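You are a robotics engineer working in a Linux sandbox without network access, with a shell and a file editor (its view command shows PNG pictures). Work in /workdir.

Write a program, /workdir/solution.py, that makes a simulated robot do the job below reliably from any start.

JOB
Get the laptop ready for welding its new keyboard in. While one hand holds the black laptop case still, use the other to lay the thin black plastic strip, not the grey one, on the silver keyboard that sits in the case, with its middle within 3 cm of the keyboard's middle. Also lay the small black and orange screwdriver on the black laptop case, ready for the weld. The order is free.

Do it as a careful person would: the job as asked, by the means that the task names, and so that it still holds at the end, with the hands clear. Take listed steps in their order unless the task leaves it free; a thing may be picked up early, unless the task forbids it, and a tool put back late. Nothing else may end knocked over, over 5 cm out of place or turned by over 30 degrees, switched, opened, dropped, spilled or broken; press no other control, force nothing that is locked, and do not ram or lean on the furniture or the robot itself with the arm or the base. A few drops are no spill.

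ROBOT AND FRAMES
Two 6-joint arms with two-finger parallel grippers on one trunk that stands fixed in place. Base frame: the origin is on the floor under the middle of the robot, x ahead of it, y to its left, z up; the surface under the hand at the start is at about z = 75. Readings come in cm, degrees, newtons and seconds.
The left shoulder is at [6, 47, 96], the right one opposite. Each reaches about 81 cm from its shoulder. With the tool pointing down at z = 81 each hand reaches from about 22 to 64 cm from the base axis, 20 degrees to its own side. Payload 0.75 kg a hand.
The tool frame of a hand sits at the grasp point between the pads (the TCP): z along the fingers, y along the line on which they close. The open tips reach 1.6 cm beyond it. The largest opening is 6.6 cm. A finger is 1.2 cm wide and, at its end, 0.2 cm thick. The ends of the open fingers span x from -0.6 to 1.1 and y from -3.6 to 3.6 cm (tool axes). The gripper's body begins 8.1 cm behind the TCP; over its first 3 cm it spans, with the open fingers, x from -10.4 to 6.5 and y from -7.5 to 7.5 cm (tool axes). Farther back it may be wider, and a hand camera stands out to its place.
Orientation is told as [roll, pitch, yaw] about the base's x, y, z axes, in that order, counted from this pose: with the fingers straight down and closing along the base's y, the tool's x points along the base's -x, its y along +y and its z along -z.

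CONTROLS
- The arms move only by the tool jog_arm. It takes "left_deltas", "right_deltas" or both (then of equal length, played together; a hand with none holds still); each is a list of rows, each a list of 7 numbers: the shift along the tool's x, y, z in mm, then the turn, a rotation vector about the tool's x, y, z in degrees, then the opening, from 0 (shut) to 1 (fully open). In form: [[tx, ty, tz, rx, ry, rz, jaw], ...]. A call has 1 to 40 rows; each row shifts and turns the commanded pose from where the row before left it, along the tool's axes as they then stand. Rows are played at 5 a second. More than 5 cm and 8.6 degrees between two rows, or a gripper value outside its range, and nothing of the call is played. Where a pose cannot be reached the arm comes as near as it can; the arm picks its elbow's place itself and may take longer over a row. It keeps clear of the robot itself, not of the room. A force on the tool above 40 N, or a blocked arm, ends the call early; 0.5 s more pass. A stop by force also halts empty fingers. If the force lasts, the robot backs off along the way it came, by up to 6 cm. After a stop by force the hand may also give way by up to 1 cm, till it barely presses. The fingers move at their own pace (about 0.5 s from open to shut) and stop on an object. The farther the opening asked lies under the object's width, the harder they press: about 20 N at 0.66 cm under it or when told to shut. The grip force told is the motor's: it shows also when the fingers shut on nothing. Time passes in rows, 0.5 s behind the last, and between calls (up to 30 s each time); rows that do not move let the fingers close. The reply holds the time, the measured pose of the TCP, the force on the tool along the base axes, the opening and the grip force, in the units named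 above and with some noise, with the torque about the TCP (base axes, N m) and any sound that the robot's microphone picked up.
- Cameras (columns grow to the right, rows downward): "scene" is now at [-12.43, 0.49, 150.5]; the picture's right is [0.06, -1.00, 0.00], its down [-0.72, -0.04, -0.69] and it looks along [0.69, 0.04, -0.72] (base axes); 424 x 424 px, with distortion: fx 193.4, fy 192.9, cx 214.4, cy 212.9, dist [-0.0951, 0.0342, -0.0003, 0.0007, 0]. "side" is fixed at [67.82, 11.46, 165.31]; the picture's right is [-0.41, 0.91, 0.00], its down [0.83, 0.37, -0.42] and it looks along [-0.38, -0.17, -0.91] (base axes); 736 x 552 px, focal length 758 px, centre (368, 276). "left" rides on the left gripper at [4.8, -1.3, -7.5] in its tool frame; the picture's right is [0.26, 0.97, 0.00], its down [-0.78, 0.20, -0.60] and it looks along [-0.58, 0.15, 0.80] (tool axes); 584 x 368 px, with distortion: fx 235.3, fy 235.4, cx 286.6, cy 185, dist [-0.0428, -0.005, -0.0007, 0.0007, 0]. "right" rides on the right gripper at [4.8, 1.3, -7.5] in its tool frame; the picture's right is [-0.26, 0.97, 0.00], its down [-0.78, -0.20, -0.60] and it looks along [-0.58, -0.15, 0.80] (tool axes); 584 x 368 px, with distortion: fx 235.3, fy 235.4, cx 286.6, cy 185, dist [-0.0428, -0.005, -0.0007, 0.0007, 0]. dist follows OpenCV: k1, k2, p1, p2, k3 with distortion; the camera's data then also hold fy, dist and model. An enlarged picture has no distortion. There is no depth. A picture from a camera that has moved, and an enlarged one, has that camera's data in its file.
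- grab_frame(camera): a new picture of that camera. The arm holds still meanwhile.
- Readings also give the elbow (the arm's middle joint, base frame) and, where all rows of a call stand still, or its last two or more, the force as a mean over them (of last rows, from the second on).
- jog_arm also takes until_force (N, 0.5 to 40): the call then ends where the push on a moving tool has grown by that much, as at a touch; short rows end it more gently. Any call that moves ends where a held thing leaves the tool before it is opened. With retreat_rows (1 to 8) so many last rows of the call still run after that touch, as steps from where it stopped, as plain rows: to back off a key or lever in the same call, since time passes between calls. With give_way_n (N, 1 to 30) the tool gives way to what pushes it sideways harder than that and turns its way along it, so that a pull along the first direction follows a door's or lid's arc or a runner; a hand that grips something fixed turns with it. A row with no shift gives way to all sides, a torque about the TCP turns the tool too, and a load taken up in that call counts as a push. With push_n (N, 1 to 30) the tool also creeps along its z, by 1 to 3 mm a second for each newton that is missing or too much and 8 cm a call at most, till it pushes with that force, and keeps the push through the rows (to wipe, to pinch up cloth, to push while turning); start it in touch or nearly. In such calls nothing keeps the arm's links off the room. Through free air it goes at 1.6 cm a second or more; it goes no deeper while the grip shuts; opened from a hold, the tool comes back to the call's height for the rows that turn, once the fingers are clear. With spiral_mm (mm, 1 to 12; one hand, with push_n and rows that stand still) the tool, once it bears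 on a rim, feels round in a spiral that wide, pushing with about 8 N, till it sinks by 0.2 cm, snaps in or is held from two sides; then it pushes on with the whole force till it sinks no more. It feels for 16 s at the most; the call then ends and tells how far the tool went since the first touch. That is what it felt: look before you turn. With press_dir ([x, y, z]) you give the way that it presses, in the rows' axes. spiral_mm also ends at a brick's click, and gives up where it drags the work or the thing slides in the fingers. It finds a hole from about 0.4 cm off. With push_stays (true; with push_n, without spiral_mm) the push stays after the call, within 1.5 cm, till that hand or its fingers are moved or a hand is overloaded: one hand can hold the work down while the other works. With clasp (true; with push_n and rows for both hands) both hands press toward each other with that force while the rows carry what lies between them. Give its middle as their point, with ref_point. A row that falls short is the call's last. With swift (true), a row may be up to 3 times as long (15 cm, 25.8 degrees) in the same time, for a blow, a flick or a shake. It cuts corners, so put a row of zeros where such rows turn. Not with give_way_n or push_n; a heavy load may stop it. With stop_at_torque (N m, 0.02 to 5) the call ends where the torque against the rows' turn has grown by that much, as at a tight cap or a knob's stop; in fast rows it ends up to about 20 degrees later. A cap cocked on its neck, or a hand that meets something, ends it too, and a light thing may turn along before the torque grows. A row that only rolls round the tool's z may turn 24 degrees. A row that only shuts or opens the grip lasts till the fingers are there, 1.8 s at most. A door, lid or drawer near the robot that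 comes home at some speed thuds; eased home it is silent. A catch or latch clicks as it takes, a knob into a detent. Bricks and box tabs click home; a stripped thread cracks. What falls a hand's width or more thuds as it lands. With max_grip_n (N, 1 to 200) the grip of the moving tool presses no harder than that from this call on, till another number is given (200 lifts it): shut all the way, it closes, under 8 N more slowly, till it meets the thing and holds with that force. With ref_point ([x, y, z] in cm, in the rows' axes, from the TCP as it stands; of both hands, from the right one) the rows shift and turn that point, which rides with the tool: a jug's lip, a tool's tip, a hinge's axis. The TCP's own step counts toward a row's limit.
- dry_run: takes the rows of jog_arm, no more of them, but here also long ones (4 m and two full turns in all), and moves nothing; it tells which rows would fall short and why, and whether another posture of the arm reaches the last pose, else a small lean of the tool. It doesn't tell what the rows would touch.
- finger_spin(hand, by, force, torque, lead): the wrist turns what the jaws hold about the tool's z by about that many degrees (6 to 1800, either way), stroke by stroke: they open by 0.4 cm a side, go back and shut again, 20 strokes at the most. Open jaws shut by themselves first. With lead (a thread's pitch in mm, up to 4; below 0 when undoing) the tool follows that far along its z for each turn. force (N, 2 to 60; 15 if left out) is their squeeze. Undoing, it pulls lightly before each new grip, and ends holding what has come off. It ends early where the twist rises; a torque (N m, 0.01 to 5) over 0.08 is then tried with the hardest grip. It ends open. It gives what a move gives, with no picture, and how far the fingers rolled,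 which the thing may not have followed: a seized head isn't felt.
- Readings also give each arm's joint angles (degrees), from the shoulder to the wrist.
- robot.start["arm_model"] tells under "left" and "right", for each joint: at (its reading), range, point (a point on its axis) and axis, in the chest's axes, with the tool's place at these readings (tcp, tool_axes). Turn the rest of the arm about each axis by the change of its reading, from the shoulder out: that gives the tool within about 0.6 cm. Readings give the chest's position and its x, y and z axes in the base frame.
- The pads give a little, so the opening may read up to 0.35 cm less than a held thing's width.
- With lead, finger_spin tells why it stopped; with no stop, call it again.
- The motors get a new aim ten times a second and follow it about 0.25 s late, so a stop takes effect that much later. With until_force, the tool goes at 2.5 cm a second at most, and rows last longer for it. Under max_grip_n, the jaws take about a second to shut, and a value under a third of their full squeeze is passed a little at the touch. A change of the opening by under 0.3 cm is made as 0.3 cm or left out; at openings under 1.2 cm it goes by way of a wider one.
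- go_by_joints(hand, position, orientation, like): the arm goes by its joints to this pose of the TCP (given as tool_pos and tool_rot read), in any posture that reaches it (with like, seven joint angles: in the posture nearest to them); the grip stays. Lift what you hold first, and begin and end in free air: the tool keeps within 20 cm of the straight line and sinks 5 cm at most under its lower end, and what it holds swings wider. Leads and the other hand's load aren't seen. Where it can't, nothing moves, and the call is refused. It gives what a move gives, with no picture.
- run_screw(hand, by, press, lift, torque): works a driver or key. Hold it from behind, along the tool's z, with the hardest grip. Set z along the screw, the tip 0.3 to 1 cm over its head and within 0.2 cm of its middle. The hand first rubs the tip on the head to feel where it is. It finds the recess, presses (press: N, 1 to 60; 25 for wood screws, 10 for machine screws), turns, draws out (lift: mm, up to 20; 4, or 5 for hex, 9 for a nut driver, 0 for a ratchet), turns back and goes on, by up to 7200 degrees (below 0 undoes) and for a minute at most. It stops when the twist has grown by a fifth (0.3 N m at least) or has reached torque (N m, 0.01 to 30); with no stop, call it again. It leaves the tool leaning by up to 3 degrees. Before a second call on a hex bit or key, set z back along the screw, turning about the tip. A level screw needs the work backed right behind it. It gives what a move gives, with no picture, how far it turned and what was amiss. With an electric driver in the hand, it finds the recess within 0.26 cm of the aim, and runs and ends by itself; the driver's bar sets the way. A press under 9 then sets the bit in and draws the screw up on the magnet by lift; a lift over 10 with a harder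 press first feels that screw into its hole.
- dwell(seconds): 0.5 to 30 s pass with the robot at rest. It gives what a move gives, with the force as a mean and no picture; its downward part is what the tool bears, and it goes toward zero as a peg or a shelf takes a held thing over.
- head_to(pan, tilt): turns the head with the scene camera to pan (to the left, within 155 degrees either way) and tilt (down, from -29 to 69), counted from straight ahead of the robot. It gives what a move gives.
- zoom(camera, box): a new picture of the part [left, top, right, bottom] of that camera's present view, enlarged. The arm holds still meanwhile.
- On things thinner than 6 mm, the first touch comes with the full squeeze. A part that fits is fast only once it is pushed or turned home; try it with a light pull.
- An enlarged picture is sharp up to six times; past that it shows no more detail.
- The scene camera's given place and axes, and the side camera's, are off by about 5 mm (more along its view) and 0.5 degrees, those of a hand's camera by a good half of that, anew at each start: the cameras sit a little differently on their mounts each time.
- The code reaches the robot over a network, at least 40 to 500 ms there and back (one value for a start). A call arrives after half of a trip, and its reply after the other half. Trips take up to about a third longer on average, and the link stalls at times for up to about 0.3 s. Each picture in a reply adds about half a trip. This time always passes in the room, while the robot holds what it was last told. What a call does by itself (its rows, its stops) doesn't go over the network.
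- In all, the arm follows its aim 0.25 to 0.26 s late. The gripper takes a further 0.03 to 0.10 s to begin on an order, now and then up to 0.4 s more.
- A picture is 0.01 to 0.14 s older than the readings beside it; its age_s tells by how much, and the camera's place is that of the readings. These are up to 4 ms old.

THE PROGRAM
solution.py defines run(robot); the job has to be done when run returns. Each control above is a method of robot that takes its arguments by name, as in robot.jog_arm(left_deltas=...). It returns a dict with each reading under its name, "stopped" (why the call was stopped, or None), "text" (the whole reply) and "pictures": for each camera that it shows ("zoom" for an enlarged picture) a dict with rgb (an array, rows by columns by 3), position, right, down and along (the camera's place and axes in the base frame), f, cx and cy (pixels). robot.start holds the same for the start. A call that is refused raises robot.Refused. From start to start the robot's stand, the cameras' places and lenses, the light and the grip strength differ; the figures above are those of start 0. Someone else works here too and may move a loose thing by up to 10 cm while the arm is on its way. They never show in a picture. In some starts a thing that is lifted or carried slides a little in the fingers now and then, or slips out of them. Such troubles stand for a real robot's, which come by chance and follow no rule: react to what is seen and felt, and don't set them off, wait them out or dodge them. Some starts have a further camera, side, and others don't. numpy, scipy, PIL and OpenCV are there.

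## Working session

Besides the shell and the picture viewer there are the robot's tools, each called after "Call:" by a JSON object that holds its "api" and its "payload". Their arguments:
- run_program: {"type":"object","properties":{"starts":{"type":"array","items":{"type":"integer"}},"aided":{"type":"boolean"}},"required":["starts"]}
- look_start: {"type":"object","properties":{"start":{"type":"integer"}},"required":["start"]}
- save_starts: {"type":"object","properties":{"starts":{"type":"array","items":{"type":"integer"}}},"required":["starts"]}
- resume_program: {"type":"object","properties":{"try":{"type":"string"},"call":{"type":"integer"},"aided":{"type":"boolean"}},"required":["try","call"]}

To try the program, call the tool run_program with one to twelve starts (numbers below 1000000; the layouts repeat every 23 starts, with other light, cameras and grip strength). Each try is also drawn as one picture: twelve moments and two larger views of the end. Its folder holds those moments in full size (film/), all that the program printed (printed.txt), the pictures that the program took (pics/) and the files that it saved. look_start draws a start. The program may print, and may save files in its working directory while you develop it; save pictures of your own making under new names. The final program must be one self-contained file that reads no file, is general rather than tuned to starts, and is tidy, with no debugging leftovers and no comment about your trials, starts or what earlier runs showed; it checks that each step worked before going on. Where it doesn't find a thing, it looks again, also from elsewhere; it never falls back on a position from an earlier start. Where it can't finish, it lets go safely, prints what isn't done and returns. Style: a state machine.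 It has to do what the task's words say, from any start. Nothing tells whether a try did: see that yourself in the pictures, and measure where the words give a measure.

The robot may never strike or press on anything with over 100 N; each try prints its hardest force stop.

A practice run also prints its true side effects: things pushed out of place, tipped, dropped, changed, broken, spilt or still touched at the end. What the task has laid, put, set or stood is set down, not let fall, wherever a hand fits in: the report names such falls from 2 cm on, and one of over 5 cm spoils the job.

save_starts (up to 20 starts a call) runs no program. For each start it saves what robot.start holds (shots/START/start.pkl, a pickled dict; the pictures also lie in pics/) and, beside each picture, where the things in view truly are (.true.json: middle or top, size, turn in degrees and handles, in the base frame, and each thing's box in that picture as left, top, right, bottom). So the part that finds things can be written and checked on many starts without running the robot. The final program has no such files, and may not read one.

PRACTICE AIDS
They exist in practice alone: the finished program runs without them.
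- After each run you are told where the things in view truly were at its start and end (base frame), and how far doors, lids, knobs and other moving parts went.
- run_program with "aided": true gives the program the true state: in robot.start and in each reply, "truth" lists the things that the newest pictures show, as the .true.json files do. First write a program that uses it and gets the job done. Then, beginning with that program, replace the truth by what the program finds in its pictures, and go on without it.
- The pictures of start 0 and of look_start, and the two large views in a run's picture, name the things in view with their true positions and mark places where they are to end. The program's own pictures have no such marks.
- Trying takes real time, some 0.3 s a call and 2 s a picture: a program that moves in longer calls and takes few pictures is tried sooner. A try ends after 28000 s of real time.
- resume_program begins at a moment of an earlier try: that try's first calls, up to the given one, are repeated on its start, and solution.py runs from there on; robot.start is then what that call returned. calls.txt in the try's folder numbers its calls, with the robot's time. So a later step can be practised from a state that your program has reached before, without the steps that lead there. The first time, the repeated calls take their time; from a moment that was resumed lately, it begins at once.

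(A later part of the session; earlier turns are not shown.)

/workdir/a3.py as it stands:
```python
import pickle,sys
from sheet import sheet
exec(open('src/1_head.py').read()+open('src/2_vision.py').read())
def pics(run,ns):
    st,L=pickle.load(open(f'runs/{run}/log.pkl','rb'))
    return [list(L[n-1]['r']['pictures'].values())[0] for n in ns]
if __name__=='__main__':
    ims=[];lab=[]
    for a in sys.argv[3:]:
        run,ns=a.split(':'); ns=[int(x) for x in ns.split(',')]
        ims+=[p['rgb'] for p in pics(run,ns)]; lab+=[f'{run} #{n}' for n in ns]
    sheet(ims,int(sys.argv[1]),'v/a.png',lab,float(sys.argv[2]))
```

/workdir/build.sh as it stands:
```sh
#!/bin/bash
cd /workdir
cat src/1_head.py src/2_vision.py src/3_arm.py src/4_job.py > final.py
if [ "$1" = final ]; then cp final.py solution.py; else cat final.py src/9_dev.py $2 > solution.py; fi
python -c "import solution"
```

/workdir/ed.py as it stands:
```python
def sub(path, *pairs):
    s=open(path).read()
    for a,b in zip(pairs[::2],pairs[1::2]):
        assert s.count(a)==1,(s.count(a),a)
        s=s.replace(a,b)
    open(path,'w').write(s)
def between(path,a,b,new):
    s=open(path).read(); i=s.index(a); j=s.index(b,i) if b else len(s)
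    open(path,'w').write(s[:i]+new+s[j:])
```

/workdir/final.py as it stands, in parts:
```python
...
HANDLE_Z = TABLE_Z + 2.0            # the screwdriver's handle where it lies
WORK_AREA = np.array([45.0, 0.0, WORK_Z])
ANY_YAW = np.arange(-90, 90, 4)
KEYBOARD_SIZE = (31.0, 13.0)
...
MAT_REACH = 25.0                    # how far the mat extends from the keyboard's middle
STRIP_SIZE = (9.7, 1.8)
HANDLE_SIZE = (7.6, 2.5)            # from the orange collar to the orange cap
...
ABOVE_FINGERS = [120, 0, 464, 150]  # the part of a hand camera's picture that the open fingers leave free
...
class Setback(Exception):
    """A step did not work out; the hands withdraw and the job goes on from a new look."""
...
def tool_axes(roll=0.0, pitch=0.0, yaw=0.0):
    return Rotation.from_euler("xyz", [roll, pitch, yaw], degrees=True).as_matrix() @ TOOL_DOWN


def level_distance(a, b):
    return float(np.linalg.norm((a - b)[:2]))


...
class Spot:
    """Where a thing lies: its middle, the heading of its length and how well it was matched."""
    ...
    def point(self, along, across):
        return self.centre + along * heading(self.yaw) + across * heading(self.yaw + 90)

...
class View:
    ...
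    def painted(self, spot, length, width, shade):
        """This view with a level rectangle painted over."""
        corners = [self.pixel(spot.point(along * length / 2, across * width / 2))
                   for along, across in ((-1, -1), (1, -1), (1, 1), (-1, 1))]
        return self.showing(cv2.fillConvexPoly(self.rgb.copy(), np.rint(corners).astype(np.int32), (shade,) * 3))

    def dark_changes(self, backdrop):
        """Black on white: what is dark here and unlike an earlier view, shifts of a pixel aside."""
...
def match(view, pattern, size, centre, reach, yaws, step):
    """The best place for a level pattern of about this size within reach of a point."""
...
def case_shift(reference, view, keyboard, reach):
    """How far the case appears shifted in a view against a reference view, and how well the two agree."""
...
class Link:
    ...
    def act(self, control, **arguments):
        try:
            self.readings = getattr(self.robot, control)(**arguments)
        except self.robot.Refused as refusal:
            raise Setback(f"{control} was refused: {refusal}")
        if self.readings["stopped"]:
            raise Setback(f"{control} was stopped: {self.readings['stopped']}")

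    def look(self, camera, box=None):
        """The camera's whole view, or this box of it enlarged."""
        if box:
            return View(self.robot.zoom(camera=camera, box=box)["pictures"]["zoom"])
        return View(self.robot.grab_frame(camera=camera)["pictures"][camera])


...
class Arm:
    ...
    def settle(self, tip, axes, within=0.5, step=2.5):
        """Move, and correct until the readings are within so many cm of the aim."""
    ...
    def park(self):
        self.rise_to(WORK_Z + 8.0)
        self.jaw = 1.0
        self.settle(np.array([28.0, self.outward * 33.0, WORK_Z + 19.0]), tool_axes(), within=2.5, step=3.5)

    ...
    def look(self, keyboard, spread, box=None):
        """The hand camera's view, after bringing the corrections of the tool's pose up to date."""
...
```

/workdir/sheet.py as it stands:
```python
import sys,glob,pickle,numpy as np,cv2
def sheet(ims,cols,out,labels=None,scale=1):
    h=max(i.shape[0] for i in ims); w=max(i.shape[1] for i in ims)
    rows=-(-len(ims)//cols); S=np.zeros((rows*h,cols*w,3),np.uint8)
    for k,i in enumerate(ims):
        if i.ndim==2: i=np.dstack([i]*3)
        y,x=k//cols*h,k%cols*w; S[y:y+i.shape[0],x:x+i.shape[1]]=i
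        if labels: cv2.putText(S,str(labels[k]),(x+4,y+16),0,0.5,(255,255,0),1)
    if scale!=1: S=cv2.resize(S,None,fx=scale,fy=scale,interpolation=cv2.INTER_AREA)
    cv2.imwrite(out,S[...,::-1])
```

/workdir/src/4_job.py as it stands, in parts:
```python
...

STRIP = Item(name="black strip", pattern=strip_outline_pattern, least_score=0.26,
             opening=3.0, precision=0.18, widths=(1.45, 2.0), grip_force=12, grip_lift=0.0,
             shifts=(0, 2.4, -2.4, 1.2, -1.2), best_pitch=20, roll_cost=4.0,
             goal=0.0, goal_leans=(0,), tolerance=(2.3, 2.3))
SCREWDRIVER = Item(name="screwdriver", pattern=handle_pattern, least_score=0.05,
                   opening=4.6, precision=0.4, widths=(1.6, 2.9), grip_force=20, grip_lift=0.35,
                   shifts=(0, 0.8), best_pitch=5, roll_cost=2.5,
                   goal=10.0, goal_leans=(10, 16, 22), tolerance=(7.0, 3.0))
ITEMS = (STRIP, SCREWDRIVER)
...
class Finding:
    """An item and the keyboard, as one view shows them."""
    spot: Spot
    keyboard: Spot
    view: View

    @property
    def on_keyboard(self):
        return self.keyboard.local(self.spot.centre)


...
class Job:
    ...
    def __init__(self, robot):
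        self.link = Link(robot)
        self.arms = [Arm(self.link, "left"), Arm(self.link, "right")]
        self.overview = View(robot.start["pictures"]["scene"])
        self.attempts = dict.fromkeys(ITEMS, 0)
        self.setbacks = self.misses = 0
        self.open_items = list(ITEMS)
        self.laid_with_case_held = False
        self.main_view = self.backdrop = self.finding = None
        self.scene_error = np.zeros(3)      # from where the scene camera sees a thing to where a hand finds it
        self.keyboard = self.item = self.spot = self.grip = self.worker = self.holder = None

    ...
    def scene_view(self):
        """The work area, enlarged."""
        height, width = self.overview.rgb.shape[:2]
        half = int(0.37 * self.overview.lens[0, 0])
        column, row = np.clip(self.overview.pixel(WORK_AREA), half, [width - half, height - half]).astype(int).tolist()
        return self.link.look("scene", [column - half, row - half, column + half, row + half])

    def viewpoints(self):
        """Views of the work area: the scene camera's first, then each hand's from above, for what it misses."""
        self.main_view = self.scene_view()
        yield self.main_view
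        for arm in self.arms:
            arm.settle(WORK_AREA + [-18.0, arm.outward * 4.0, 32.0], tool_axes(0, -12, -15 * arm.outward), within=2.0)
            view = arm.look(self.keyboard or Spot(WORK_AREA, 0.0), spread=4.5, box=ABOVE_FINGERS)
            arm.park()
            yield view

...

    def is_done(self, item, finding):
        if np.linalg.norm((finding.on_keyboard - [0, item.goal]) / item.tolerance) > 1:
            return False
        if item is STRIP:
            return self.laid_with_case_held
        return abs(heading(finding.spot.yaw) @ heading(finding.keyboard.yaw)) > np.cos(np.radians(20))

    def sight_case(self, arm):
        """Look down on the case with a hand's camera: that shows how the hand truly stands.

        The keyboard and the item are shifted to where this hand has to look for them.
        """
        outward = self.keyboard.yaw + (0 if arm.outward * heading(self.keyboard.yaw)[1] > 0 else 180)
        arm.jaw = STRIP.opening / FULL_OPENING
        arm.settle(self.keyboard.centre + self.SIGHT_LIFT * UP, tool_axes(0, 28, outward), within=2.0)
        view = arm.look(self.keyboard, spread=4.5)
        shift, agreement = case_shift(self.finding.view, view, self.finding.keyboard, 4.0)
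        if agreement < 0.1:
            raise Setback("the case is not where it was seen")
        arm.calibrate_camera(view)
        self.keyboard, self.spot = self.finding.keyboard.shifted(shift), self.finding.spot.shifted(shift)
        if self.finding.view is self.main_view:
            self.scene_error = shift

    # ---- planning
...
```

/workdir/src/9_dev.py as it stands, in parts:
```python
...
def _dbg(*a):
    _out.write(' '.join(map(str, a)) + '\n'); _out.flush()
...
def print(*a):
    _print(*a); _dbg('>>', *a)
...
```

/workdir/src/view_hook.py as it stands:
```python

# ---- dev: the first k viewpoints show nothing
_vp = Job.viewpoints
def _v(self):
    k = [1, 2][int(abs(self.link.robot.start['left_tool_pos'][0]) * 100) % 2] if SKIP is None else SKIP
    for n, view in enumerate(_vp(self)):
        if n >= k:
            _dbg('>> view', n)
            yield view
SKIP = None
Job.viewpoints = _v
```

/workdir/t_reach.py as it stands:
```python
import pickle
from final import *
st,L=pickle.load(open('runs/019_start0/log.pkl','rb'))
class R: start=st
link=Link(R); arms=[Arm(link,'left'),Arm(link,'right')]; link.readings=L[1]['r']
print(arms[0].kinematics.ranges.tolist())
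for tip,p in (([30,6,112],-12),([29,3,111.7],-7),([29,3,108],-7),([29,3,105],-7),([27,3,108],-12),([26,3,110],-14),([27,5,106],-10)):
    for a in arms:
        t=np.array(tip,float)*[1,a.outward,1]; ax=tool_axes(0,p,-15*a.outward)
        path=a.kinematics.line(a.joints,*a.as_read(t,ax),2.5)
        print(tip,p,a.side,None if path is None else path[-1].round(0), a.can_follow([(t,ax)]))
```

```bash
cd /workdir && grep -e '>>' -e pattern -e 'E=' -e zoom -e case_shift runs/020_start21/out.txt | sed 's/_pattern//; s/{.*}//; s/shift=.*//' | cut -c1-70 | paste -sd' ' | tr -s ' ' | fold -w 220; python a3.py 2 0.9 020_start21:$(grep "zoom {'camera': '[lr]" runs/020_start21/out.txt | cut -d' ' -f1 | tr -d '#' | sed -n '1p;2p;4p;$p' | paste -sd,)
```

```text
#3 zoom #5 zoom E=[1.4 0.2 1.8] >> view 1 keyboard [34.4 4.2 75.7] yaw=88.8 s=0.43 handle [1.14e+01 4.00e-02 7.70e+01] yaw=-94.0 s=0.00 black_strip [46.88 7.17 75.7 ] yaw=72.0 s=0.58 #8 zoom E=[ 1.5 2.3 -2.2] >> view 2 k
eyboard [35.4 4.6 75.7] yaw=88.8 s=0.42 handle [ 55.9 -12.94 77. ] yaw=87.0 s=0.34 black_strip [47.5 6.9 75.7] yaw=71.0 s=0.75 >> The left hand goes for the black strip. E=[ 1.6 2.8 -4.5] case_shift [ 0.3 -0.11 0. ] 0.14
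 #16 zoom case_shift [0. 0. 0.] 0.69 E=[ 1.2 1.8 -1. ] case_shift [ 0.1 -0. 0. ] 0.30 E=[ 1.3 1.8 -0.6] strip_outline [47.18 6.92 75.7 ] yaw=72.0 s=0.61 E=[ 1.2 1.7 -0.7] strip_outline [47.67 5.4 75.7 ] yaw=71.2 s=0.26 >
> ALIGN: the black strip is not where it was seen #27 zoom #29 zoom E=[1.3 0.3 0.5] >> view 1 keyboard [34.8 3.6 75.7] yaw=88.8 s=0.44 handle [1.14e+01 4.00e-02 7.70e+01] yaw=-94.0 s=0.00 black_strip [47.53 4.17 75.7 ] y
aw=67.0 s=0.41 #32 zoom E=[ 1.7 2.3 -3.4] >> view 2 keyboard [36.01 4.61 75.7 ] yaw=87.5 s=0.45 handle [ 56.25 -13.35 77. ] yaw=-92.0 s=0.40 black_strip [48.2 4.09 75.7 ] yaw=68.0 s=0.80 >> The left hand goes for the bla
ck strip. E=[ 1.7 2.8 -4.4] case_shift [-3.66 1.78 0. ] 0.14 >> HOLD_CASE: the palm rest is out of reach #37 zoom #39 zoom E=[1.2 0.4 0.5] >> view 1 keyboard [34.62 3.6 75.7 ] yaw=87.5 s=0.43 handle [1.14e+01 4.00e-02 7.
70e+01] yaw=-94.0 s=0.00 black_strip [47.42 4.14 75.7 ] yaw=67.0 s=0.41 #42 zoom E=[ 1.7 2.4 -3.4] >> view 2 keyboard [35.81 4.6 75.7 ] yaw=87.5 s=0.45 handle [ 55.49 -13.42 77. ] yaw=79.0 s=0.15 black_strip [48.03 4.14 
75.7 ] yaw=68.0 s=0.80 >> The left hand goes for the black strip. E=[ 1.7 2.9 -5.7] case_shift [0.16 1.29 0. ] 0.12 #50 zoom case_shift [0. 0. 0.] 0.67 E=[ 1.2 1.7 -2.2] case_shift [0.24 0.89 0. ] 0.32 E=[ 1.4 1.7 -1.8] 
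strip_outline [47.11 3.95 75.7 ] yaw=71.5 s=0.49 E=[ 1.2 1.9 -1.8] strip_outline [47.13 3.94 75.7 ] yaw=71.5 s=0.43 #71 zoom #73 zoom E=[ 1.4 0.3 -0.6] >> view 1 keyboard [34.87 3.5 75.7 ] yaw=87.5 s=0.42 handle [1.14e+0
1 4.00e-02 7.70e+01] yaw=-94.0 s=0.00 black_strip [35.62 2.97 75.7 ] yaw=-91.0 s=0.77 #76 zoom E=[ 1.7 2.4 -4.6] >> view 2 keyboard [36.15 4.39 75.7 ] yaw=86.2 s=0.44 handle [ 55.33 -12.86 77. ] yaw=72.0 s=0.05 black_str
ip [36.88 4.04 75.7 ] yaw=85.0 s=0.80 >> Not done: the screwdriver is not seen in its place.
```

View /workdir/v/a.png

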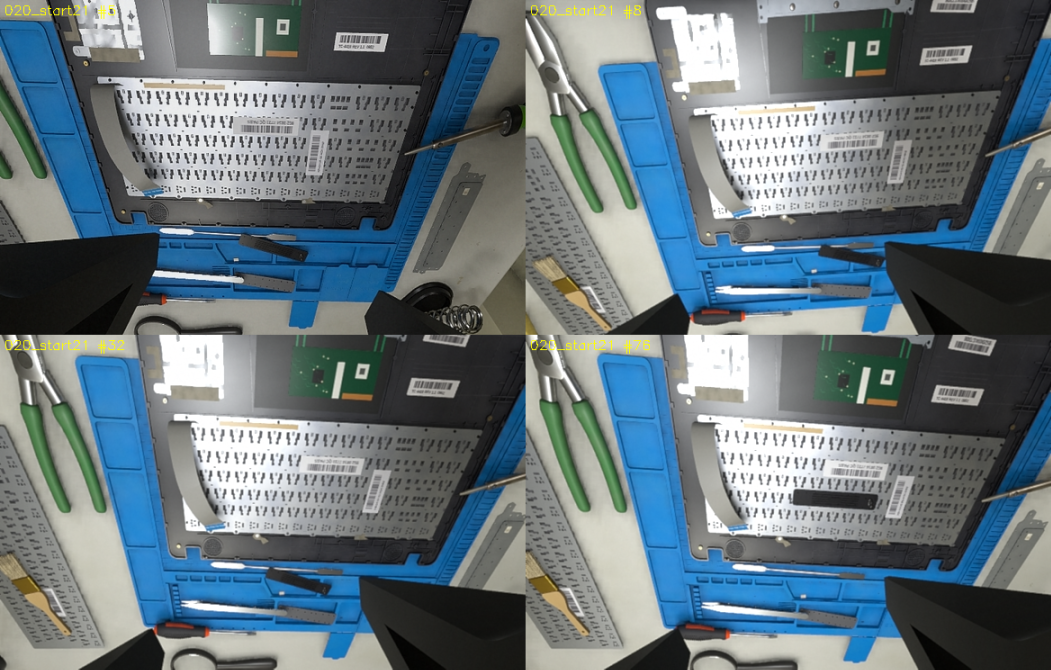

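```bash
cd /workdir && cp -r src /tmp/src_bak_020 && python - <<'EOF'
from ed import *
between('src/4_job.py','    def viewpoints(self):','    def is_done(self','''    def find_keyboard(self):
        """The keyboard in a new view of the scene camera; where it is not seen, the head turns and looks again."""
        for pan in (None, 15, -15, 0):
            if pan is not None:
                self.link.act("head_to", pan=pan, tilt=50)
                self.overview, self.backdrop = self.link.look("scene"), None
            self.main_view = self.scene_view()
            keyboard = search(self.main_view, keyboard_pattern, 36, WORK_AREA, 25, np.arange(-180, 180, 5), 0.4)
            if keyboard.score > 0.25:
                return keyboard
        raise Setback("the keyboard is not seen")

    def viewpoints(self, keyboard):
        """The scene camera's view; then, for what it misses, each hand's from above, shifted to agree with it."""
        yield self.main_view
        for arm in self.arms:
            arm.settle(WORK_AREA + [-17.0, arm.outward * 10.0, 31.0], tool_axes(0, -16, -15 * arm.outward), within=2.0)
            view = arm.look(keyboard, spread=4.5, box=ABOVE_FINGERS)
            arm.park()
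            shift, agreement = case_shift(self.main_view, view, keyboard, 4.0)
            if agreement > 0.1:
                view.place -= shift
                yield view

    def find_strip(self, view, keyboard, screwdriver):
        """Once the strip has been seen, it is told from other dark things by what has changed since."""
        if self.backdrop and view is self.main_view:
            changes = view.dark_changes(self.backdrop)
            if screwdriver:
                changes = changes.painted(screwdriver, HANDLE_SIZE[0] + 3, HANDLE_SIZE[1] + 2, 255)
            spot = search(changes, dark_bar_pattern, 15, keyboard.centre, 35, ANY_YAW, 0.15)
            if spot.score > 0.25:
                return spot
        masked = view
        for end in (-1, 1):                 # the narrow ends of the case's frame look like the strip
            frame = Spot(keyboard.point(end * (KEYBOARD_SIZE[0] / 2 + 2.5), 0), keyboard.yaw)
            masked = masked.painted(frame, 5, 2 * KEYBOARD_SIZE[1], 0)
        spot = search(masked, black_strip_pattern, 12, keyboard.centre, MAT_REACH, ANY_YAW, 0.15)
        if spot.score < 0.35:
            return None
        if self.backdrop:
            if match(self.backdrop, black_strip_pattern, 12, spot.centre, 2.5, ANY_YAW, 0.15).score > 0.2:
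                return None                 # it lay there while the strip was elsewhere
        elif view is self.main_view:
            self.backdrop = view.painted(spot, STRIP_SIZE[0] + 1.3, STRIP_SIZE[1] + 1.2, 255)
        return spot

    def find_items(self):
        """A Finding for each item that is seen."""
        keyboard, found = self.find_keyboard(), {}
        if self.finding and level_distance(keyboard.centre, self.finding.keyboard.centre) > 1.2:
            self.backdrop = None
        for view in self.viewpoints(keyboard):
            screwdriver = search(view, handle_pattern, 13, np.r_[WORK_AREA[:2], HANDLE_Z], 33, ANY_YAW, 0.15)
            if screwdriver.score < 0.15:
                screwdriver = None
            for item, spot in ((STRIP, self.find_strip(view, keyboard, screwdriver)), (SCREWDRIVER, screwdriver)):
                if spot:
                    found.setdefault(item, Finding(spot, keyboard))
            if len(found) == len(ITEMS):
                break
        return found

''')
sub('src/4_job.py',
'''    """An item and the keyboard, as one view shows them."""
    spot: Spot
    keyboard: Spot
    view: View
''','''    """An item and the keyboard, where the scene camera places them."""
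    spot: Spot
    keyboard: Spot
''',
"shift, agreement = case_shift(self.finding.view, view, self.finding.keyboard, 4.0)","shift, agreement = case_shift(self.main_view, view, self.finding.keyboard, 4.0)",
'''        if self.finding.view is self.main_view:
            self.scene_error = shift
''','''        self.scene_error = shift
''',
'''        self.main_view = self.backdrop = self.finding = None
''','''        self.main_view = self.finding = None
        self.backdrop = None                # an earlier main view, with the strip painted out
''')
open('src/view_hook.py','w').write('''
# ---- dev: the scene view shows no item; the first keyboard search fails
_vp = Job.viewpoints
def _v(self, keyboard):
    for n, view in enumerate(_vp(self, keyboard)):
        if n >= 1:
            _dbg('>> view', n)
            yield view
Job.viewpoints = _v
_s2, _first = search, [True]
def search(view, pattern, *a):
    sp = _s2(view, pattern, *a)
    if pattern is keyboard_pattern and _first[0]:
        _first[0] = False; sp.score = 0
    return sp
''')
EOF
./build.sh dev src/view_hook.py; sed -i 's/for tip,p in .*/for tip,p in (([28,10,106.7],-16),):/' t_reach.py; python t_reach.py
```

```text
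[[-175.0, 175.0], [-104.0, 70.0], [2.0, 178.0], [-175.0, 175.0], [-105.0, 126.0], [-175.0, 175.0]]
[28, 10, 106.7] -16 left [ 65.   6.  80. -12.  84.  50.] True
[28, 10, 106.7] -16 right [ 65.   6.  80. -12.  84.  50.] True
```

Call:
{"api": "run_program", "payload": {"starts": [0,4,21], "aided": true}}

```text
start 0: the program ran to its end; ended at 318 s after 144 calls; force stops 0; side effects: none; picture: runs/021_start0/film.png
truly, at the start (base frame, cm): black plastic strip middle [52.2, 6.8, 75.7], turned -106.0 degrees; laptop top case middle [37.1, 4.0, 75.6], turned -90.0 degrees; new laptop keyboard middle [40.2, 4.3, 75.6], turned -90.0 degrees; small screwdriver middle [61.1, -9.5, 76.7], turned 84.0 degrees; green soldering iron middle [36.1, 30.0, 76.3], turned -72.0 degrees; steel bracket middle [48.5, 29.2, 75.1], turned -90.0 degrees; keyboard flat lead middle [36.7, -10.4, 77.8], turned to -0.1 degrees (shut -25.0, open 150.0); keyboard flat lead end middle [42.0, -8.6, 78.3], turned to -0.0 degrees (shut -25.0, open 150.0); first parts box lid middle [58.0, 21.1, 75.9], turned to -0.0 degrees (shut 0.0, open 186.0); second parts box lid middle [58.0, 16.6, 75.9], turned to -0.0 degrees (shut 0.0, open 186.0); pliers middle [34.9, -22.2, 75.8], turned -178.0 degrees; silicone repair mat middle [45.7, 3.3, 75.4], turned -90.0 degrees; soldering iron stand middle [63.0, 31.1, 79.7], turned -117.0 degrees; grey plastic strip middle [58.2, 5.8, 75.6], turned -97.0 degrees; steel pry tool middle [50.4, 0.6, 75.4], turned -92.0 degrees; third parts box lid middle [65.0, 12.5, 75.5], turned to 185.6 degrees (shut 0.0, open 186.0)
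truly, at the end (base frame, cm): black plastic strip middle [40.0, 4.8, 75.9], turned -90.0 degrees; laptop top case middle [37.2, 4.0, 75.6], turned -90.0 degrees; new laptop keyboard middle [40.3, 4.3, 75.6], turned -90.0 degrees; small screwdriver middle [30.3, 8.4, 76.5], turned 93.0 degrees; green soldering iron middle [36.1, 30.0, 76.3], turned -72.0 degrees; pliers middle [34.9, -22.0, 75.8], turned -177.0 degrees; thermometer switch middle [41.2, -50.3, 78.1], turned to -12.0 degrees (shut -12.0, open 12.0); steel bracket middle [48.5, 29.2, 75.1], turned -90.0 degrees; tip thermometer middle [46.0, -48.0, 76.6], turned -90.0 degrees; keyboard flat lead middle [37.1, -10.4, 77.5], turned to -6.2 degrees (shut -25.0, open 150.0); old laptop keyboard middle [51.0, -33.1, 75.3], turned 2.0 degrees; big flat screwdriver middle [31.7, -61.4, 76.2], turned -90.0 degrees; small wooden brush middle [56.0, -33.0, 75.9], turned -165.0 degrees; keyboard flat lead end middle [42.3, -8.6, 77.4], turned to -1.6 degrees (shut -25.0, open 150.0); first parts box lid middle [58.1, 21.1, 75.9], turned to -0.0 degrees (shut 0.0, open 186.0); second parts box lid middle [58.1, 16.6, 75.9], turned to -0.0 degrees (shut 0.0, open 186.0)
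truly, parts that move: keyboard flat lead turns from -25 (shut) to 150 (open) degrees: -0.1 at the start, -6.2 to -0.1 on the way, -6.2 at the end; keyboard flat lead end turns from -25 (shut) to 150 (open) degrees: -0 at the start, -1.6 to -0 on the way, -1.6 at the end; first parts box lid turns from 0 (shut) to 186 (open) degrees: -0 at the start, -0 to -0 on the way, -0 at the end; second parts box lid turns from 0 (shut) to 186 (open) degrees: -0 at the start, -0 to -0 on the way, -0 at the end; third parts box lid turns from 0 (shut) to 186 (open) degrees: 185.6 at the start, 185.6 to 185.8 on the way, 185.8 at the end; tweezers arm turns from 0 (shut) to 3 (open) degrees: -0 at the start, -0 to -0 on the way, -0 at the end; thermometer switch turns from -12 (shut) to 12 (open) degrees: -12 at the start, -12 to -12 on the way, -12 at the end
The right hand goes for the black strip.
The fingers missed the black strip and try another point.
ALIGN: the black strip is not where it was seen
The left hand goes for the black strip.
The right hand goes for the black strip.
The fingers missed the black strip and try another point.
ALIGN: the black strip is not where it was seen
The right hand goes for the screwdriver.
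Done: the strip lies on the keyboard and the screwdriver on the case.

start 4: the program ran to its end; ended at 417 s after 164 calls; force stops 0; side effects: none; picture: runs/021_start4/film.png
truly, at the start (base frame, cm): black plastic strip middle [47.2, 11.8, 75.7], turned -106.0 degrees; laptop top case middle [32.1, 9.0, 75.6], turned -90.0 degrees; new laptop keyboard middle [35.2, 9.3, 75.6], turned -90.0 degrees; small screwdriver middle [56.1, -4.5, 76.7], turned 84.0 degrees; keyboard flat lead middle [31.7, -5.4, 77.8], turned to -0.1 degrees (shut -25.0, open 150.0); keyboard flat lead end middle [37.0, -3.6, 78.3], turned to -0.0 degrees (shut -25.0, open 150.0); pliers middle [29.9, -17.2, 75.8], turned -178.0 degrees; steel bracket middle [43.5, 34.2, 75.1], turned -90.0 degrees; first parts box lid middle [53.0, 26.1, 75.9], turned to -0.0 degrees (shut 0.0, open 186.0); second parts box lid middle [53.0, 21.6, 75.9], turned to -0.0 degrees (shut 0.0, open 186.0); steel pry tool middle [45.4, 5.6, 75.4], turned -92.0 degrees; green soldering iron middle [31.1, 35.0, 76.3], turned -72.0 degrees; silicone repair mat middle [40.7, 8.3, 75.4], turned -90.0 degrees; tweezers arm middle [52.0, 0.4, 76.1], turned to -0.0 degrees (shut 0.0, open 3.0); soldering iron stand middle [58.0, 36.1, 79.7], turned -117.0 degrees; steel tweezers middle [52.0, -0.1, 75.6], turned -94.0 degrees
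truly, at the end (base frame, cm): black plastic strip middle [43.6, 12.3, 75.6], turned -100.0 degrees; laptop top case middle [33.3, 9.2, 75.6], turned -92.0 degrees; new laptop keyboard middle [36.4, 9.4, 75.6], turned -92.0 degrees; small screwdriver middle [25.9, 14.2, 76.5], turned 66.0 degrees; green soldering iron middle [31.0, 35.0, 76.3], turned -72.0 degrees; thermometer switch middle [36.2, -45.3, 78.1], turned to -12.0 degrees (shut -12.0, open 12.0); tip thermometer middle [41.0, -43.0, 76.6], turned -90.0 degrees; steel bracket middle [43.5, 34.2, 75.1], turned -90.0 degrees; pliers middle [29.9, -17.2, 75.8], turned -178.0 degrees; old laptop keyboard middle [46.0, -28.1, 75.3], turned 2.0 degrees; big flat screwdriver middle [26.7, -56.4, 76.2], turned -90.0 degrees; small wooden brush middle [51.0, -28.0, 75.9], turned -165.0 degrees; first parts box lid middle [53.1, 26.2, 75.9], turned to -0.0 degrees (shut 0.0, open 186.0); keyboard flat lead middle [32.7, -5.1, 77.4], turned to -8.9 degrees (shut -25.0, open 150.0); second parts box lid middle [53.1, 21.7, 75.9], turned to -0.0 degrees (shut 0.0, open 186.0); sponge middle [55.0, -41.0, 76.6]
truly, parts that move: keyboard flat lead turns from -25 (shut) to 150 (open) degrees: -0.1 at the start, -8.9 to -0.1 on the way, -8.9 at the end; keyboard flat lead end turns from -25 (shut) to 150 (open) degrees: -0 at the start, -2.2 to -0 on the way, -2.2 at the end; first parts box lid turns from 0 (shut) to 186 (open) degrees: -0 at the start, -0 to -0 on the way, -0 at the end; second parts box lid turns from 0 (shut) to 186 (open) degrees: -0 at the start, -0 to -0 on the way, -0 at the end; tweezers arm turns from 0 (shut) to 3 (open) degrees: -0 at the start, -0 to -0 on the way, -0 at the end; thermometer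 switch turns from -12 (shut) to 12 (open) degrees: -12 at the start, -12 to -12 on the way, -12 at the end; third parts box lid turns from 0 (shut) to 186 (open) degrees: 185.8 at the start, 185.8 to 185.8 on the way, 185.8 at the end
The left hand goes for the black strip.
CARRY: jog_arm was stopped: stopped in row 7 (left hand): the held thing left the tool; the commanded pose is now the measured one
The right hand goes for the screwdriver.
The left hand goes for the black strip.
ALIGN: the black strip is not where it was seen
The left hand goes for the black strip.
The fingers missed the black strip and try another point.
The fingers missed the black strip and try another point.
The fingers missed the black strip and try another point.
TAKE: the fingers, 0.00 cm apart, do not hold the black strip
Not done: the black strip is not seen in its place.
Not done: the screwdriver is not seen in its place.

start 21: the program ran to its end; ended at 166 s after 73 calls; force stops 0; side effects: none; picture: runs/021_start21/film.png
truly, at the start (base frame, cm): black plastic strip middle [47.2, 6.8, 75.7], turned -106.0 degrees; laptop top case middle [32.1, 4.0, 75.6], turned -90.0 degrees; new laptop keyboard middle [35.2, 4.3, 75.6], turned -90.0 degrees; small screwdriver middle [56.1, -9.5, 76.7], turned 84.0 degrees; keyboard flat lead middle [31.7, -10.4, 77.8], turned to -0.1 degrees (shut -25.0, open 150.0); keyboard flat lead end middle [37.0, -8.6, 78.3], turned to -0.0 degrees (shut -25.0, open 150.0); green soldering iron middle [31.1, 30.0, 76.3], turned -72.0 degrees; pliers middle [29.9, -22.2, 75.8], turned -178.0 degrees; steel bracket middle [43.5, 29.2, 75.1], turned -90.0 degrees; first parts box lid middle [53.0, 21.1, 75.9], turned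 to -0.0 degrees (shut 0.0, open 186.0); second parts box lid middle [53.0, 16.6, 75.9], turned to -0.0 degrees (shut 0.0, open 186.0); silicone repair mat middle [40.7, 3.3, 75.4], turned -90.0 degrees; grey plastic strip middle [53.2, 5.8, 75.6], turned -97.0 degrees; steel pry tool middle [45.4, 0.6, 75.4], turned -92.0 degrees; soldering iron stand middle [58.0, 31.1, 79.7], turned -117.0 degrees; tweezers arm middle [52.0, -4.6, 76.1], turned to -0.0 degrees (shut 0.0, open 3.0)
truly, at the end (base frame, cm): black plastic strip middle [34.5, 4.3, 75.9], turned -90.0 degrees; laptop top case middle [32.1, 4.1, 75.6], turned -90.0 degrees; new laptop keyboard middle [35.2, 4.4, 75.6], turned -90.0 degrees; small screwdriver middle [24.8, 8.8, 76.5], turned 92.0 degrees; green soldering iron middle [31.1, 30.0, 76.3], turned -72.0 degrees; pliers middle [29.9, -22.2, 75.8], turned -178.0 degrees; steel bracket middle [43.5, 29.2, 75.1], turned -90.0 degrees; thermometer switch middle [36.2, -50.3, 78.1], turned to -12.0 degrees (shut -12.0, open 12.0); old laptop keyboard middle [46.0, -33.1, 75.3], turned 2.0 degrees; tip thermometer middle [41.0, -48.0, 76.6], turned -90.0 degrees; keyboard flat lead middle [31.9, -10.3, 77.6], turned to -3.1 degrees (shut -25.0, open 150.0); small wooden brush middle [51.0, -33.0, 75.9], turned -165.0 degrees; keyboard flat lead end middle [37.1, -8.5, 77.9], turned to -0.8 degrees (shut -25.0, open 150.0); big flat screwdriver middle [26.7, -61.4, 76.2], turned -90.0 degrees; first parts box lid middle [53.1, 21.1, 75.9], turned to -0.0 degrees (shut 0.0, open 186.0); second parts box lid middle [53.1, 16.6, 75.9], turned to -0.0 degrees (shut 0.0, open 186.0)
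truly, parts that move: keyboard flat lead turns from -25 (shut) to 150 (open) degrees: -0.1 at the start, -3.1 to -0.1 on the way, -3.1 at the end; keyboard flat lead end turns from -25 (shut) to 150 (open) degrees: -0 at the start, -0.8 to -0 on the way, -0.8 at the end; first parts box lid turns from 0 (shut) to 186 (open) degrees: -0 at the start, -0 to -0 on the way, -0 at the end; second parts box lid turns from 0 (shut) to 186 (open) degrees: -0 at the start, -0 to -0 on the way, -0 at the end; tweezers arm turns from 0 (shut) to 3 (open) degrees: -0 at the start, -0 to -0 on the way, -0 at the end; thermometer switch turns from -12 (shut) to 12 (open) degrees: -12 at the start, -12 to -12 on the way, -12 at the end; third parts box lid turns from 0 (shut) to 186 (open) degrees: 185.8 at the start, 185.8 to 185.9 on the way, 185.9 at the end
The right hand goes for the screwdriver.
The left hand goes for the black strip.
Not done: the screwdriver is not seen in its place.
```

```bash
cd /workdir && python summ.py 021 | cut -c1-330; cat > trail.py <<'EOF'
import pickle,sys
st,L=pickle.load(open(f'runs/{sys.argv[1]}/log.pkl','rb')); name=sys.argv[2] if len(sys.argv)>2 else 'black plastic strip'
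last=None
for n,c in enumerate(L,1):
    T={t['name']:t for t in c['r'].get('truth') or []}
    if name in T and 'new laptop keyboard' in T:
        t,k=T[name],T['new laptop keyboard']
        cur=(round(t['centre'][0]-k['centre'][0],1),round(t['centre'][1]-k['centre'][1],1),t['centre'][2],t['yaw'],k['centre'][0],k['yaw'])
        if cur!=last: print(n,cur,end='; ')
        last=cur
print()
EOF
python trail.py 021_start4
```

```text
== 021_start0
c.66 [view 1] h.00 b.36(37.9,-20.7,3) c.60 [view 2] h.44 b.28(52.3,6.2,71) P(0,0,-10) 
R:strip c.46 c.76 c.26 P(0,0,-15) o.49 o.40 W0.0@78.02 [The fingers missed the black strip and try another point.] P(2.4,0,-20) o.14 [ALIGN: the black strip is not where it was seen] c.66 [view 1] h.00 b.19(31.4,-15.3,171) c.61 [view 2] h.44 b.52(52.2,5.7,69) P(0,-9,20) 
L:strip c.39 c.73 c.35 P(0,-6,25) o.57 o.50 W1.68@76.83 c.76 [view 1] h.00 b.49(38.4,-20.6,5) c.67 [view 2] h.45 b.80(39.8,4.8,87) P(0,0,-15) 
R:strip c.42 c.77 c.37 P(0,0,-15) o.35 o.36 N o.32 W0.03@77.93 [The fingers missed the black strip and try another point.] P(2.4,0,-20) o.15 [ALIGN: the black strip is not where it was seen] c.76 [view 1] h.00 b.18(31.7,-15.5,173) c.63 [view 2] h.45 b.80(39.9,4.7,87) P(0,9,20) 
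R:screw c.43 P(0,6,25) h.29 h.23 W2.31@77.92 c.75 [view 1] h.47 b.25(30.6,5.1,110) c.66 [view 2] h.47 b.80(39.9,4.8,87) [Done: the strip lies on the keyboard and the screwdriver on the cas]
== 021_start21
c.68 [view 1] h.00 b.24(31.9,-13.6,156) c.72 [view 2] h.35 b.25(27.8,7.2,89) P(0,0,15) 
R:screw c.18 P(0,0,10) h.20 h.17 W2.36@77.8 c.66 [view 1] h.00 b.24(30.9,-13.6,156) c.67 [view 2] h.21 b.63(46.6,6.7,75) P(0,0,20) 
L:strip c.16 c.81 c.31 P(0,0,20) o.58 o.56 W1.69@77.05 c.65 [view 1] h.00 b.79(34.5,4.8,90) c.67 [view 2] h.04 b.80(34.4,4.8,87) [Not done: the screwdriver is not seen in its place.]
== 021_start4
c.72 [view 1] h.00 b.59(47.0,12.6,72) c.57 [view 2] h.34 b.33(27.6,8.2,82) P(0,0,20) 
L:strip c.19 c.67 c.41 P(0,0,20) o.60 o.54 N o.54 W1.68@77.53 [CARRY: jog_arm was stopped: stopped in row 7 (left hand): the held ] c.74 [view 1] h.00 b.19(30.3,-10.1,175) c.57 [view 2] h.34 b.32(27.6,10.4,93) P(0,0,25) 
R:screw c.30 P(0,0,25) h.22 h.18 W2.33@78.26 c.73 [view 1] h.38 b.18(28.9,29.1,6) c.57 [view 2] h.00 b.40(27.9,9.3,94) P(0,0,20) 
L:strip c.26 c.79 c.42 P(0,0,20) o.27 o.23 [ALIGN: the black strip is not where it was seen] c.70 [view 1] h.20 b.19(43.5,-9.7,5) c.57 [view 2] h.00 b.39(27.8,9.9,84) P(2.4,0,20) 
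L:strip c.25 c.79 c.42 P(2.4,0,20) o.53 o.47 N o.44 W0.0@77.27 [The fingers missed the black strip and try another point.] P(-2.4,0,20) o.46 o.36 W0.0@77.7 [The fingers missed the black strip and try another point.] P(1.2,0,20) o.46 o.45 N o.45 W0.0@77.31 [The fingers missed the black strip and try another point.] P(-1.2,0,20) o
1 (12.0, 2.5, 75.7, -106.0, 35.2, -90.0); 22 (12.0, 2.6, 75.7, -106.0, 35.2, -90.0); 25 (12.0, 2.5, 75.7, -106.0, 35.2, -90.0); 29 (12.0, 2.4, 75.7, -106.0, 35.2, -90.0); 30 (11.8, 2.5, 75.7, -106.0, 35.2, -90.0); 31 (11.9, 2.7, 77.8, -106.0, 35.2, -90.0); 32 (6.8, 2.5, 76.0, -105.0, 35.2, -90.0); 63 (6.8, 2.6, 76.0, -105.0, 35.2, -90.0); 64 (6.8, 2.5, 76.0, -105.0, 35.5, -90.0); 109 (6.8, 2.6, 76.0, -105.0, 35.5, -90.0); 123 (6.9, 2.6, 76.0, -103.0, 35.5, -90.0); 124 (6.7, 2.7, 75.8, -93.0, 35.7, -91.0); 136 (6.8, 2.7, 75.8, -93.0, 35.7, -91.0); 144 (6.8, 2.7, 75.8, -94.0, 35.8, -91.0); 145 (6.5, 2.9, 75.8, -94.0, 35.9, -91.0); 148 (6.5, 2.9, 75.8, -95.0, 35.9, -91.0); 150 (6.5, 3.0, 75.8, -96.0, 35.9, -91.0); 151 (6.5, 2.9, 75.9, -96.0, 35.9, -91.0); 152 (6.5, 3.0, 75.9, -96.0, 35.9, -91.0); 153 (6.4, 2.9, 75.9, -96.0, 36.0, -91.0); 154 (7.2, 2.9, 75.6, -100.0, 36.4, -92.0); 
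```

```bash
cd /workdir && python - <<'EOF'
from ed import *
sub('src/4_job.py',"        if spot.score < 0.35:\n","        if spot.score < (0.35 if view is self.main_view else 0.55):     # glare misleads the hands' cameras more\n")
EOF
./build.sh dev
```

```text
(no output)
```

Call:
{"api": "run_program", "payload": {"starts": [100,101,102,103,104,105,106,107,108,109,110,111], "aided": false}}

```text
start 100: the program ran to its end; ended at 122 s after 58 calls; force stops 0; side effects: none; picture: runs/022_start100/film.png
truly, at the start (base frame, cm): black plastic strip middle [47.2, 6.8, 75.7], turned -106.0 degrees; laptop top case middle [32.1, 4.0, 75.6], turned -90.0 degrees; new laptop keyboard middle [35.2, 4.3, 75.6], turned -90.0 degrees; small screwdriver middle [56.1, -9.5, 76.7], turned 84.0 degrees; keyboard flat lead middle [31.7, -10.4, 77.8], turned to -0.1 degrees (shut -25.0, open 150.0); keyboard flat lead end middle [37.0, -8.6, 78.3], turned to -0.0 degrees (shut -25.0, open 150.0); green soldering iron middle [31.1, 30.0, 76.3], turned -72.0 degrees; steel bracket middle [43.5, 29.2, 75.1], turned -90.0 degrees; first parts box lid middle [53.0, 21.1, 75.9], turned to -0.0 degrees (shut 0.0, open 186.0); second parts box lid middle [53.0, 16.6, 75.9], turned to -0.0 degrees (shut 0.0, open 186.0); pliers middle [29.9, -22.2, 75.8], turned -178.0 degrees; silicone repair mat middle [40.7, 3.3, 75.4], turned -90.0 degrees; steel pry tool middle [45.4, 0.6, 75.4], turned -92.0 degrees; grey plastic strip middle [53.2, 5.8, 75.6], turned -97.0 degrees; soldering iron stand middle [58.0, 31.1, 79.7], turned -117.0 degrees; third parts box lid middle [60.0, 12.5, 75.5], turned to 185.6 degrees (shut 0.0, open 186.0)
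truly, at the end (base frame, cm): black plastic strip middle [34.7, 4.1, 75.9], turned -89.0 degrees; laptop top case middle [32.2, 4.1, 75.6], turned -90.0 degrees; new laptop keyboard middle [35.3, 4.4, 75.6], turned -90.0 degrees; small screwdriver middle [24.9, 8.5, 76.5], turned 92.0 degrees; green soldering iron middle [31.1, 30.0, 76.3], turned -72.0 degrees; pliers middle [29.9, -22.2, 75.8], turned -178.0 degrees; thermometer switch middle [36.2, -50.3, 78.1], turned to -12.0 degrees (shut -12.0, open 12.0); steel bracket middle [43.5, 29.2, 75.1], turned -90.0 degrees; old laptop keyboard middle [46.0, -33.1, 75.3], turned 2.0 degrees; tip thermometer middle [41.0, -48.0, 76.6], turned -90.0 degrees; small wooden brush middle [51.0, -33.0, 75.9], turned -165.0 degrees; keyboard flat lead middle [31.9, -10.3, 77.6], turned to -3.3 degrees (shut -25.0, open 150.0); big flat screwdriver middle [26.7, -61.4, 76.2], turned -90.0 degrees; keyboard flat lead end middle [37.2, -8.5, 77.8], turned to -0.8 degrees (shut -25.0, open 150.0); first parts box lid middle [53.1, 21.1, 75.9], turned to -0.0 degrees (shut 0.0, open 186.0); sponge middle [55.0, -46.0, 76.6]
truly, parts that move: keyboard flat lead turns from -25 (shut) to 150 (open) degrees: -0.1 at the start, -3.3 to -0.1 on the way, -3.3 at the end; keyboard flat lead end turns from -25 (shut) to 150 (open) degrees: -0 at the start, -0.8 to -0 on the way, -0.8 at the end; first parts box lid turns from 0 (shut) to 186 (open) degrees: -0 at the start, -0 to -0 on the way, -0 at the end; second parts box lid turns from 0 (shut) to 186 (open) degrees: -0 at the start, -0 to -0 on the way, -0 at the end; third parts box lid turns from 0 (shut) to 186 (open) degrees: 185.6 at the start, 185.6 to 185.8 on the way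, 185.8 at the end; tweezers arm turns from 0 (shut) to 3 (open) degrees: -0 at the start, -0 to -0 on the way, -0 at the end; thermometer switch turns from -12 (shut) to 12 (open) degrees: -12 at the start, -12 to -12 on the way, -12 at the end
The left hand goes for the black strip.
The right hand goes for the screwdriver.
Done: the strip lies on the keyboard and the screwdriver on the case.

start 101: the program ran to its end; ended at 140 s after 56 calls; force stops 0; side effects: none; picture: runs/022_start101/film.png
truly, at the start (base frame, cm): black plastic strip middle [52.2, 6.9, 75.7], turned -106.0 degrees; laptop top case middle [37.1, 4.0, 75.6], turned -90.0 degrees; new laptop keyboard middle [40.2, 4.3, 75.6], turned -90.0 degrees; small screwdriver middle [61.1, -9.5, 76.7], turned 84.0 degrees; keyboard flat lead middle [36.7, -10.3, 77.8], turned to -0.1 degrees (shut -25.0, open 150.0); keyboard flat lead end middle [42.0, -8.5, 78.3], turned to -0.0 degrees (shut -25.0, open 150.0); pliers middle [34.9, -22.2, 75.8], turned -178.0 degrees; green soldering iron middle [36.1, 30.0, 76.3], turned -72.0 degrees; steel bracket middle [48.5, 29.2, 75.1], turned -90.0 degrees; silicone repair mat middle [45.7, 3.3, 75.4], turned -90.0 degrees; steel pry tool middle [50.4, 0.6, 75.4], turned -92.0 degrees; second parts box lid middle [58.0, 16.6, 75.9], turned to -0.0 degrees (shut 0.0, open 186.0); first parts box lid middle [58.0, 21.1, 75.9], turned to -0.0 degrees (shut 0.0, open 186.0); tweezers arm middle [57.0, -4.6, 76.1], turned to -0.0 degrees (shut 0.0, open 3.0); steel tweezers middle [57.0, -5.1, 75.6], turned -94.0 degrees; grey plastic strip middle [58.2, 5.9, 75.6], turned -97.0 degrees
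truly, at the end (base frame, cm): black plastic strip middle [39.9, 3.9, 75.9], turned -90.0 degrees; laptop top case middle [37.1, 4.1, 75.6], turned -90.0 degrees; new laptop keyboard middle [40.2, 4.4, 75.6], turned -90.0 degrees; small screwdriver middle [30.3, 8.5, 76.5], turned 92.0 degrees; green soldering iron middle [36.1, 30.0, 76.3], turned -72.0 degrees; pliers middle [34.9, -22.2, 75.8], turned -178.0 degrees; steel bracket middle [48.5, 29.2, 75.1], turned -90.0 degrees; tip thermometer middle [46.0, -48.0, 76.6], turned -90.0 degrees; keyboard flat lead middle [36.9, -10.3, 77.6], turned to -3.7 degrees (shut -25.0, open 150.0); old laptop keyboard middle [51.0, -33.1, 75.3], turned 2.0 degrees; big flat screwdriver middle [31.7, -61.4, 76.2], turned -90.0 degrees; small wooden brush middle [56.0, -33.0, 75.9], turned -165.0 degrees; keyboard flat lead end middle [42.1, -8.5, 77.8], turned to -0.9 degrees (shut -25.0, open 150.0); first parts box lid middle [58.1, 21.1, 75.9], turned to -0.0 degrees (shut 0.0, open 186.0); sponge middle [60.0, -46.0, 76.6]; second parts box lid middle [58.1, 16.6, 75.9], turned to -0.0 degrees (shut 0.0, open 186.0)
truly, parts that move: keyboard flat lead turns from -25 (shut) to 150 (open) degrees: -0.1 at the start, -3.7 to -0.1 on the way, -3.7 at the end; keyboard flat lead end turns from -25 (shut) to 150 (open) degrees: -0 at the start, -0.9 to -0 on the way, -0.9 at the end; second parts box lid turns from 0 (shut) to 186 (open) degrees: -0 at the start, -0 to -0 on the way, -0 at the end; first parts box lid turns from 0 (shut) to 186 (open) degrees: -0 at the start, -0 to -0 on the way, -0 at the end; tweezers arm turns from 0 (shut) to 3 (open) degrees: -0 at the start, -0 to -0 on the way, -0 at the end; thermometer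 switch turns from -12 (shut) to 12 (open) degrees: -12 at the start, -12 to -12 on the way, -12 at the end; third parts box lid turns from 0 (shut) to 186 (open) degrees: 185.6 at the start, 185.6 to 185.8 on the way, 185.8 at the end
The left hand goes for the black strip.
The right hand goes for the screwdriver.
Done: the strip lies on the keyboard and the screwdriver on the case.

start 102: the program ran to its end; ended at 121 s after 54 calls; force stops 0; side effects: none; picture: runs/022_start102/film.png
truly, at the start (base frame, cm): black plastic strip middle [47.2, 11.9, 75.7], turned -106.0 degrees; laptop top case middle [32.1, 9.0, 75.6], turned -90.0 degrees; new laptop keyboard middle [35.2, 9.3, 75.6], turned -90.0 degrees; small screwdriver middle [56.1, -4.5, 76.7], turned 84.0 degrees; keyboard flat lead end middle [37.0, -3.5, 78.3], turned to -0.0 degrees (shut -25.0, open 150.0); keyboard flat lead middle [31.7, -5.3, 77.8], turned to -0.1 degrees (shut -25.0, open 150.0); pliers middle [29.9, -17.2, 75.8], turned -178.0 degrees; old laptop keyboard middle [46.0, -28.1, 75.3], turned 2.0 degrees; tweezers arm middle [52.0, 0.4, 76.1], turned to -0.0 degrees (shut 0.0, open 3.0); steel tweezers middle [52.0, -0.1, 75.6], turned -94.0 degrees; small wooden brush middle [51.0, -28.0, 75.9], turned -165.0 degrees; steel pry tool middle [45.4, 5.6, 75.4], turned -92.0 degrees; silicone repair mat middle [40.7, 8.3, 75.4], turned -90.0 degrees; green soldering iron middle [31.1, 35.0, 76.3], turned -72.0 degrees; second parts box lid middle [53.0, 21.6, 75.9], turned to -0.0 degrees (shut 0.0, open 186.0); first parts box lid middle [53.0, 26.1, 75.9], turned to -0.0 degrees (shut 0.0, open 186.0)
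truly, at the end (base frame, cm): black plastic strip middle [34.1, 8.8, 75.9], turned -90.0 degrees; laptop top case middle [32.1, 9.1, 75.6], turned -90.0 degrees; new laptop keyboard middle [35.2, 9.4, 75.6], turned -90.0 degrees; small screwdriver middle [25.2, 14.0, 76.4], turned 87.0 degrees; green soldering iron middle [31.1, 35.0, 76.3], turned -72.0 degrees; tip thermometer middle [41.0, -43.0, 76.6], turned -90.0 degrees; steel bracket middle [43.5, 34.2, 75.1], turned -90.0 degrees; pliers middle [29.9, -17.2, 75.8], turned -178.0 degrees; old laptop keyboard middle [46.0, -28.1, 75.3], turned 2.0 degrees; big flat screwdriver middle [26.7, -56.4, 76.2], turned -90.0 degrees; small wooden brush middle [51.0, -28.0, 75.9], turned -165.0 degrees; first parts box lid middle [53.1, 26.2, 75.9], turned to -0.0 degrees (shut 0.0, open 186.0); keyboard flat lead middle [31.9, -5.2, 77.6], turned to -3.1 degrees (shut -25.0, open 150.0); second parts box lid middle [53.1, 21.7, 75.9], turned to -0.0 degrees (shut 0.0, open 186.0); sponge middle [55.0, -41.0, 76.6]; keyboard flat lead end middle [37.1, -3.4, 77.9], turned to -0.8 degrees (shut -25.0, open 150.0)
truly, parts that move: keyboard flat lead end turns from -25 (shut) to 150 (open) degrees: -0 at the start, -0.8 to -0 on the way, -0.8 at the end; keyboard flat lead turns from -25 (shut) to 150 (open) degrees: -0.1 at the start, -3.1 to -0.1 on the way, -3.1 at the end; tweezers arm turns from 0 (shut) to 3 (open) degrees: -0 at the start, -0 to -0 on the way, -0 at the end; second parts box lid turns from 0 (shut) to 186 (open) degrees: -0 at the start, -0 to -0 on the way, -0 at the end; first parts box lid turns from 0 (shut) to 186 (open) degrees: -0 at the start, -0 to -0 on the way, -0 at the end; thermometer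 switch turns from -12 (shut) to 12 (open) degrees: -12 at the start, -12 to -12 on the way, -12 at the end; third parts box lid turns from 0 (shut) to 186 (open) degrees: 185.8 at the start, 185.8 to 185.8 on the way, 185.8 at the end
The left hand goes for the black strip.
The right hand goes for the screwdriver.
Done: the strip lies on the keyboard and the screwdriver on the case.

start 103: the program ran to its end; ended at 113 s after 56 calls; force stops 0; side effects: none; picture: runs/022_start103/film.png
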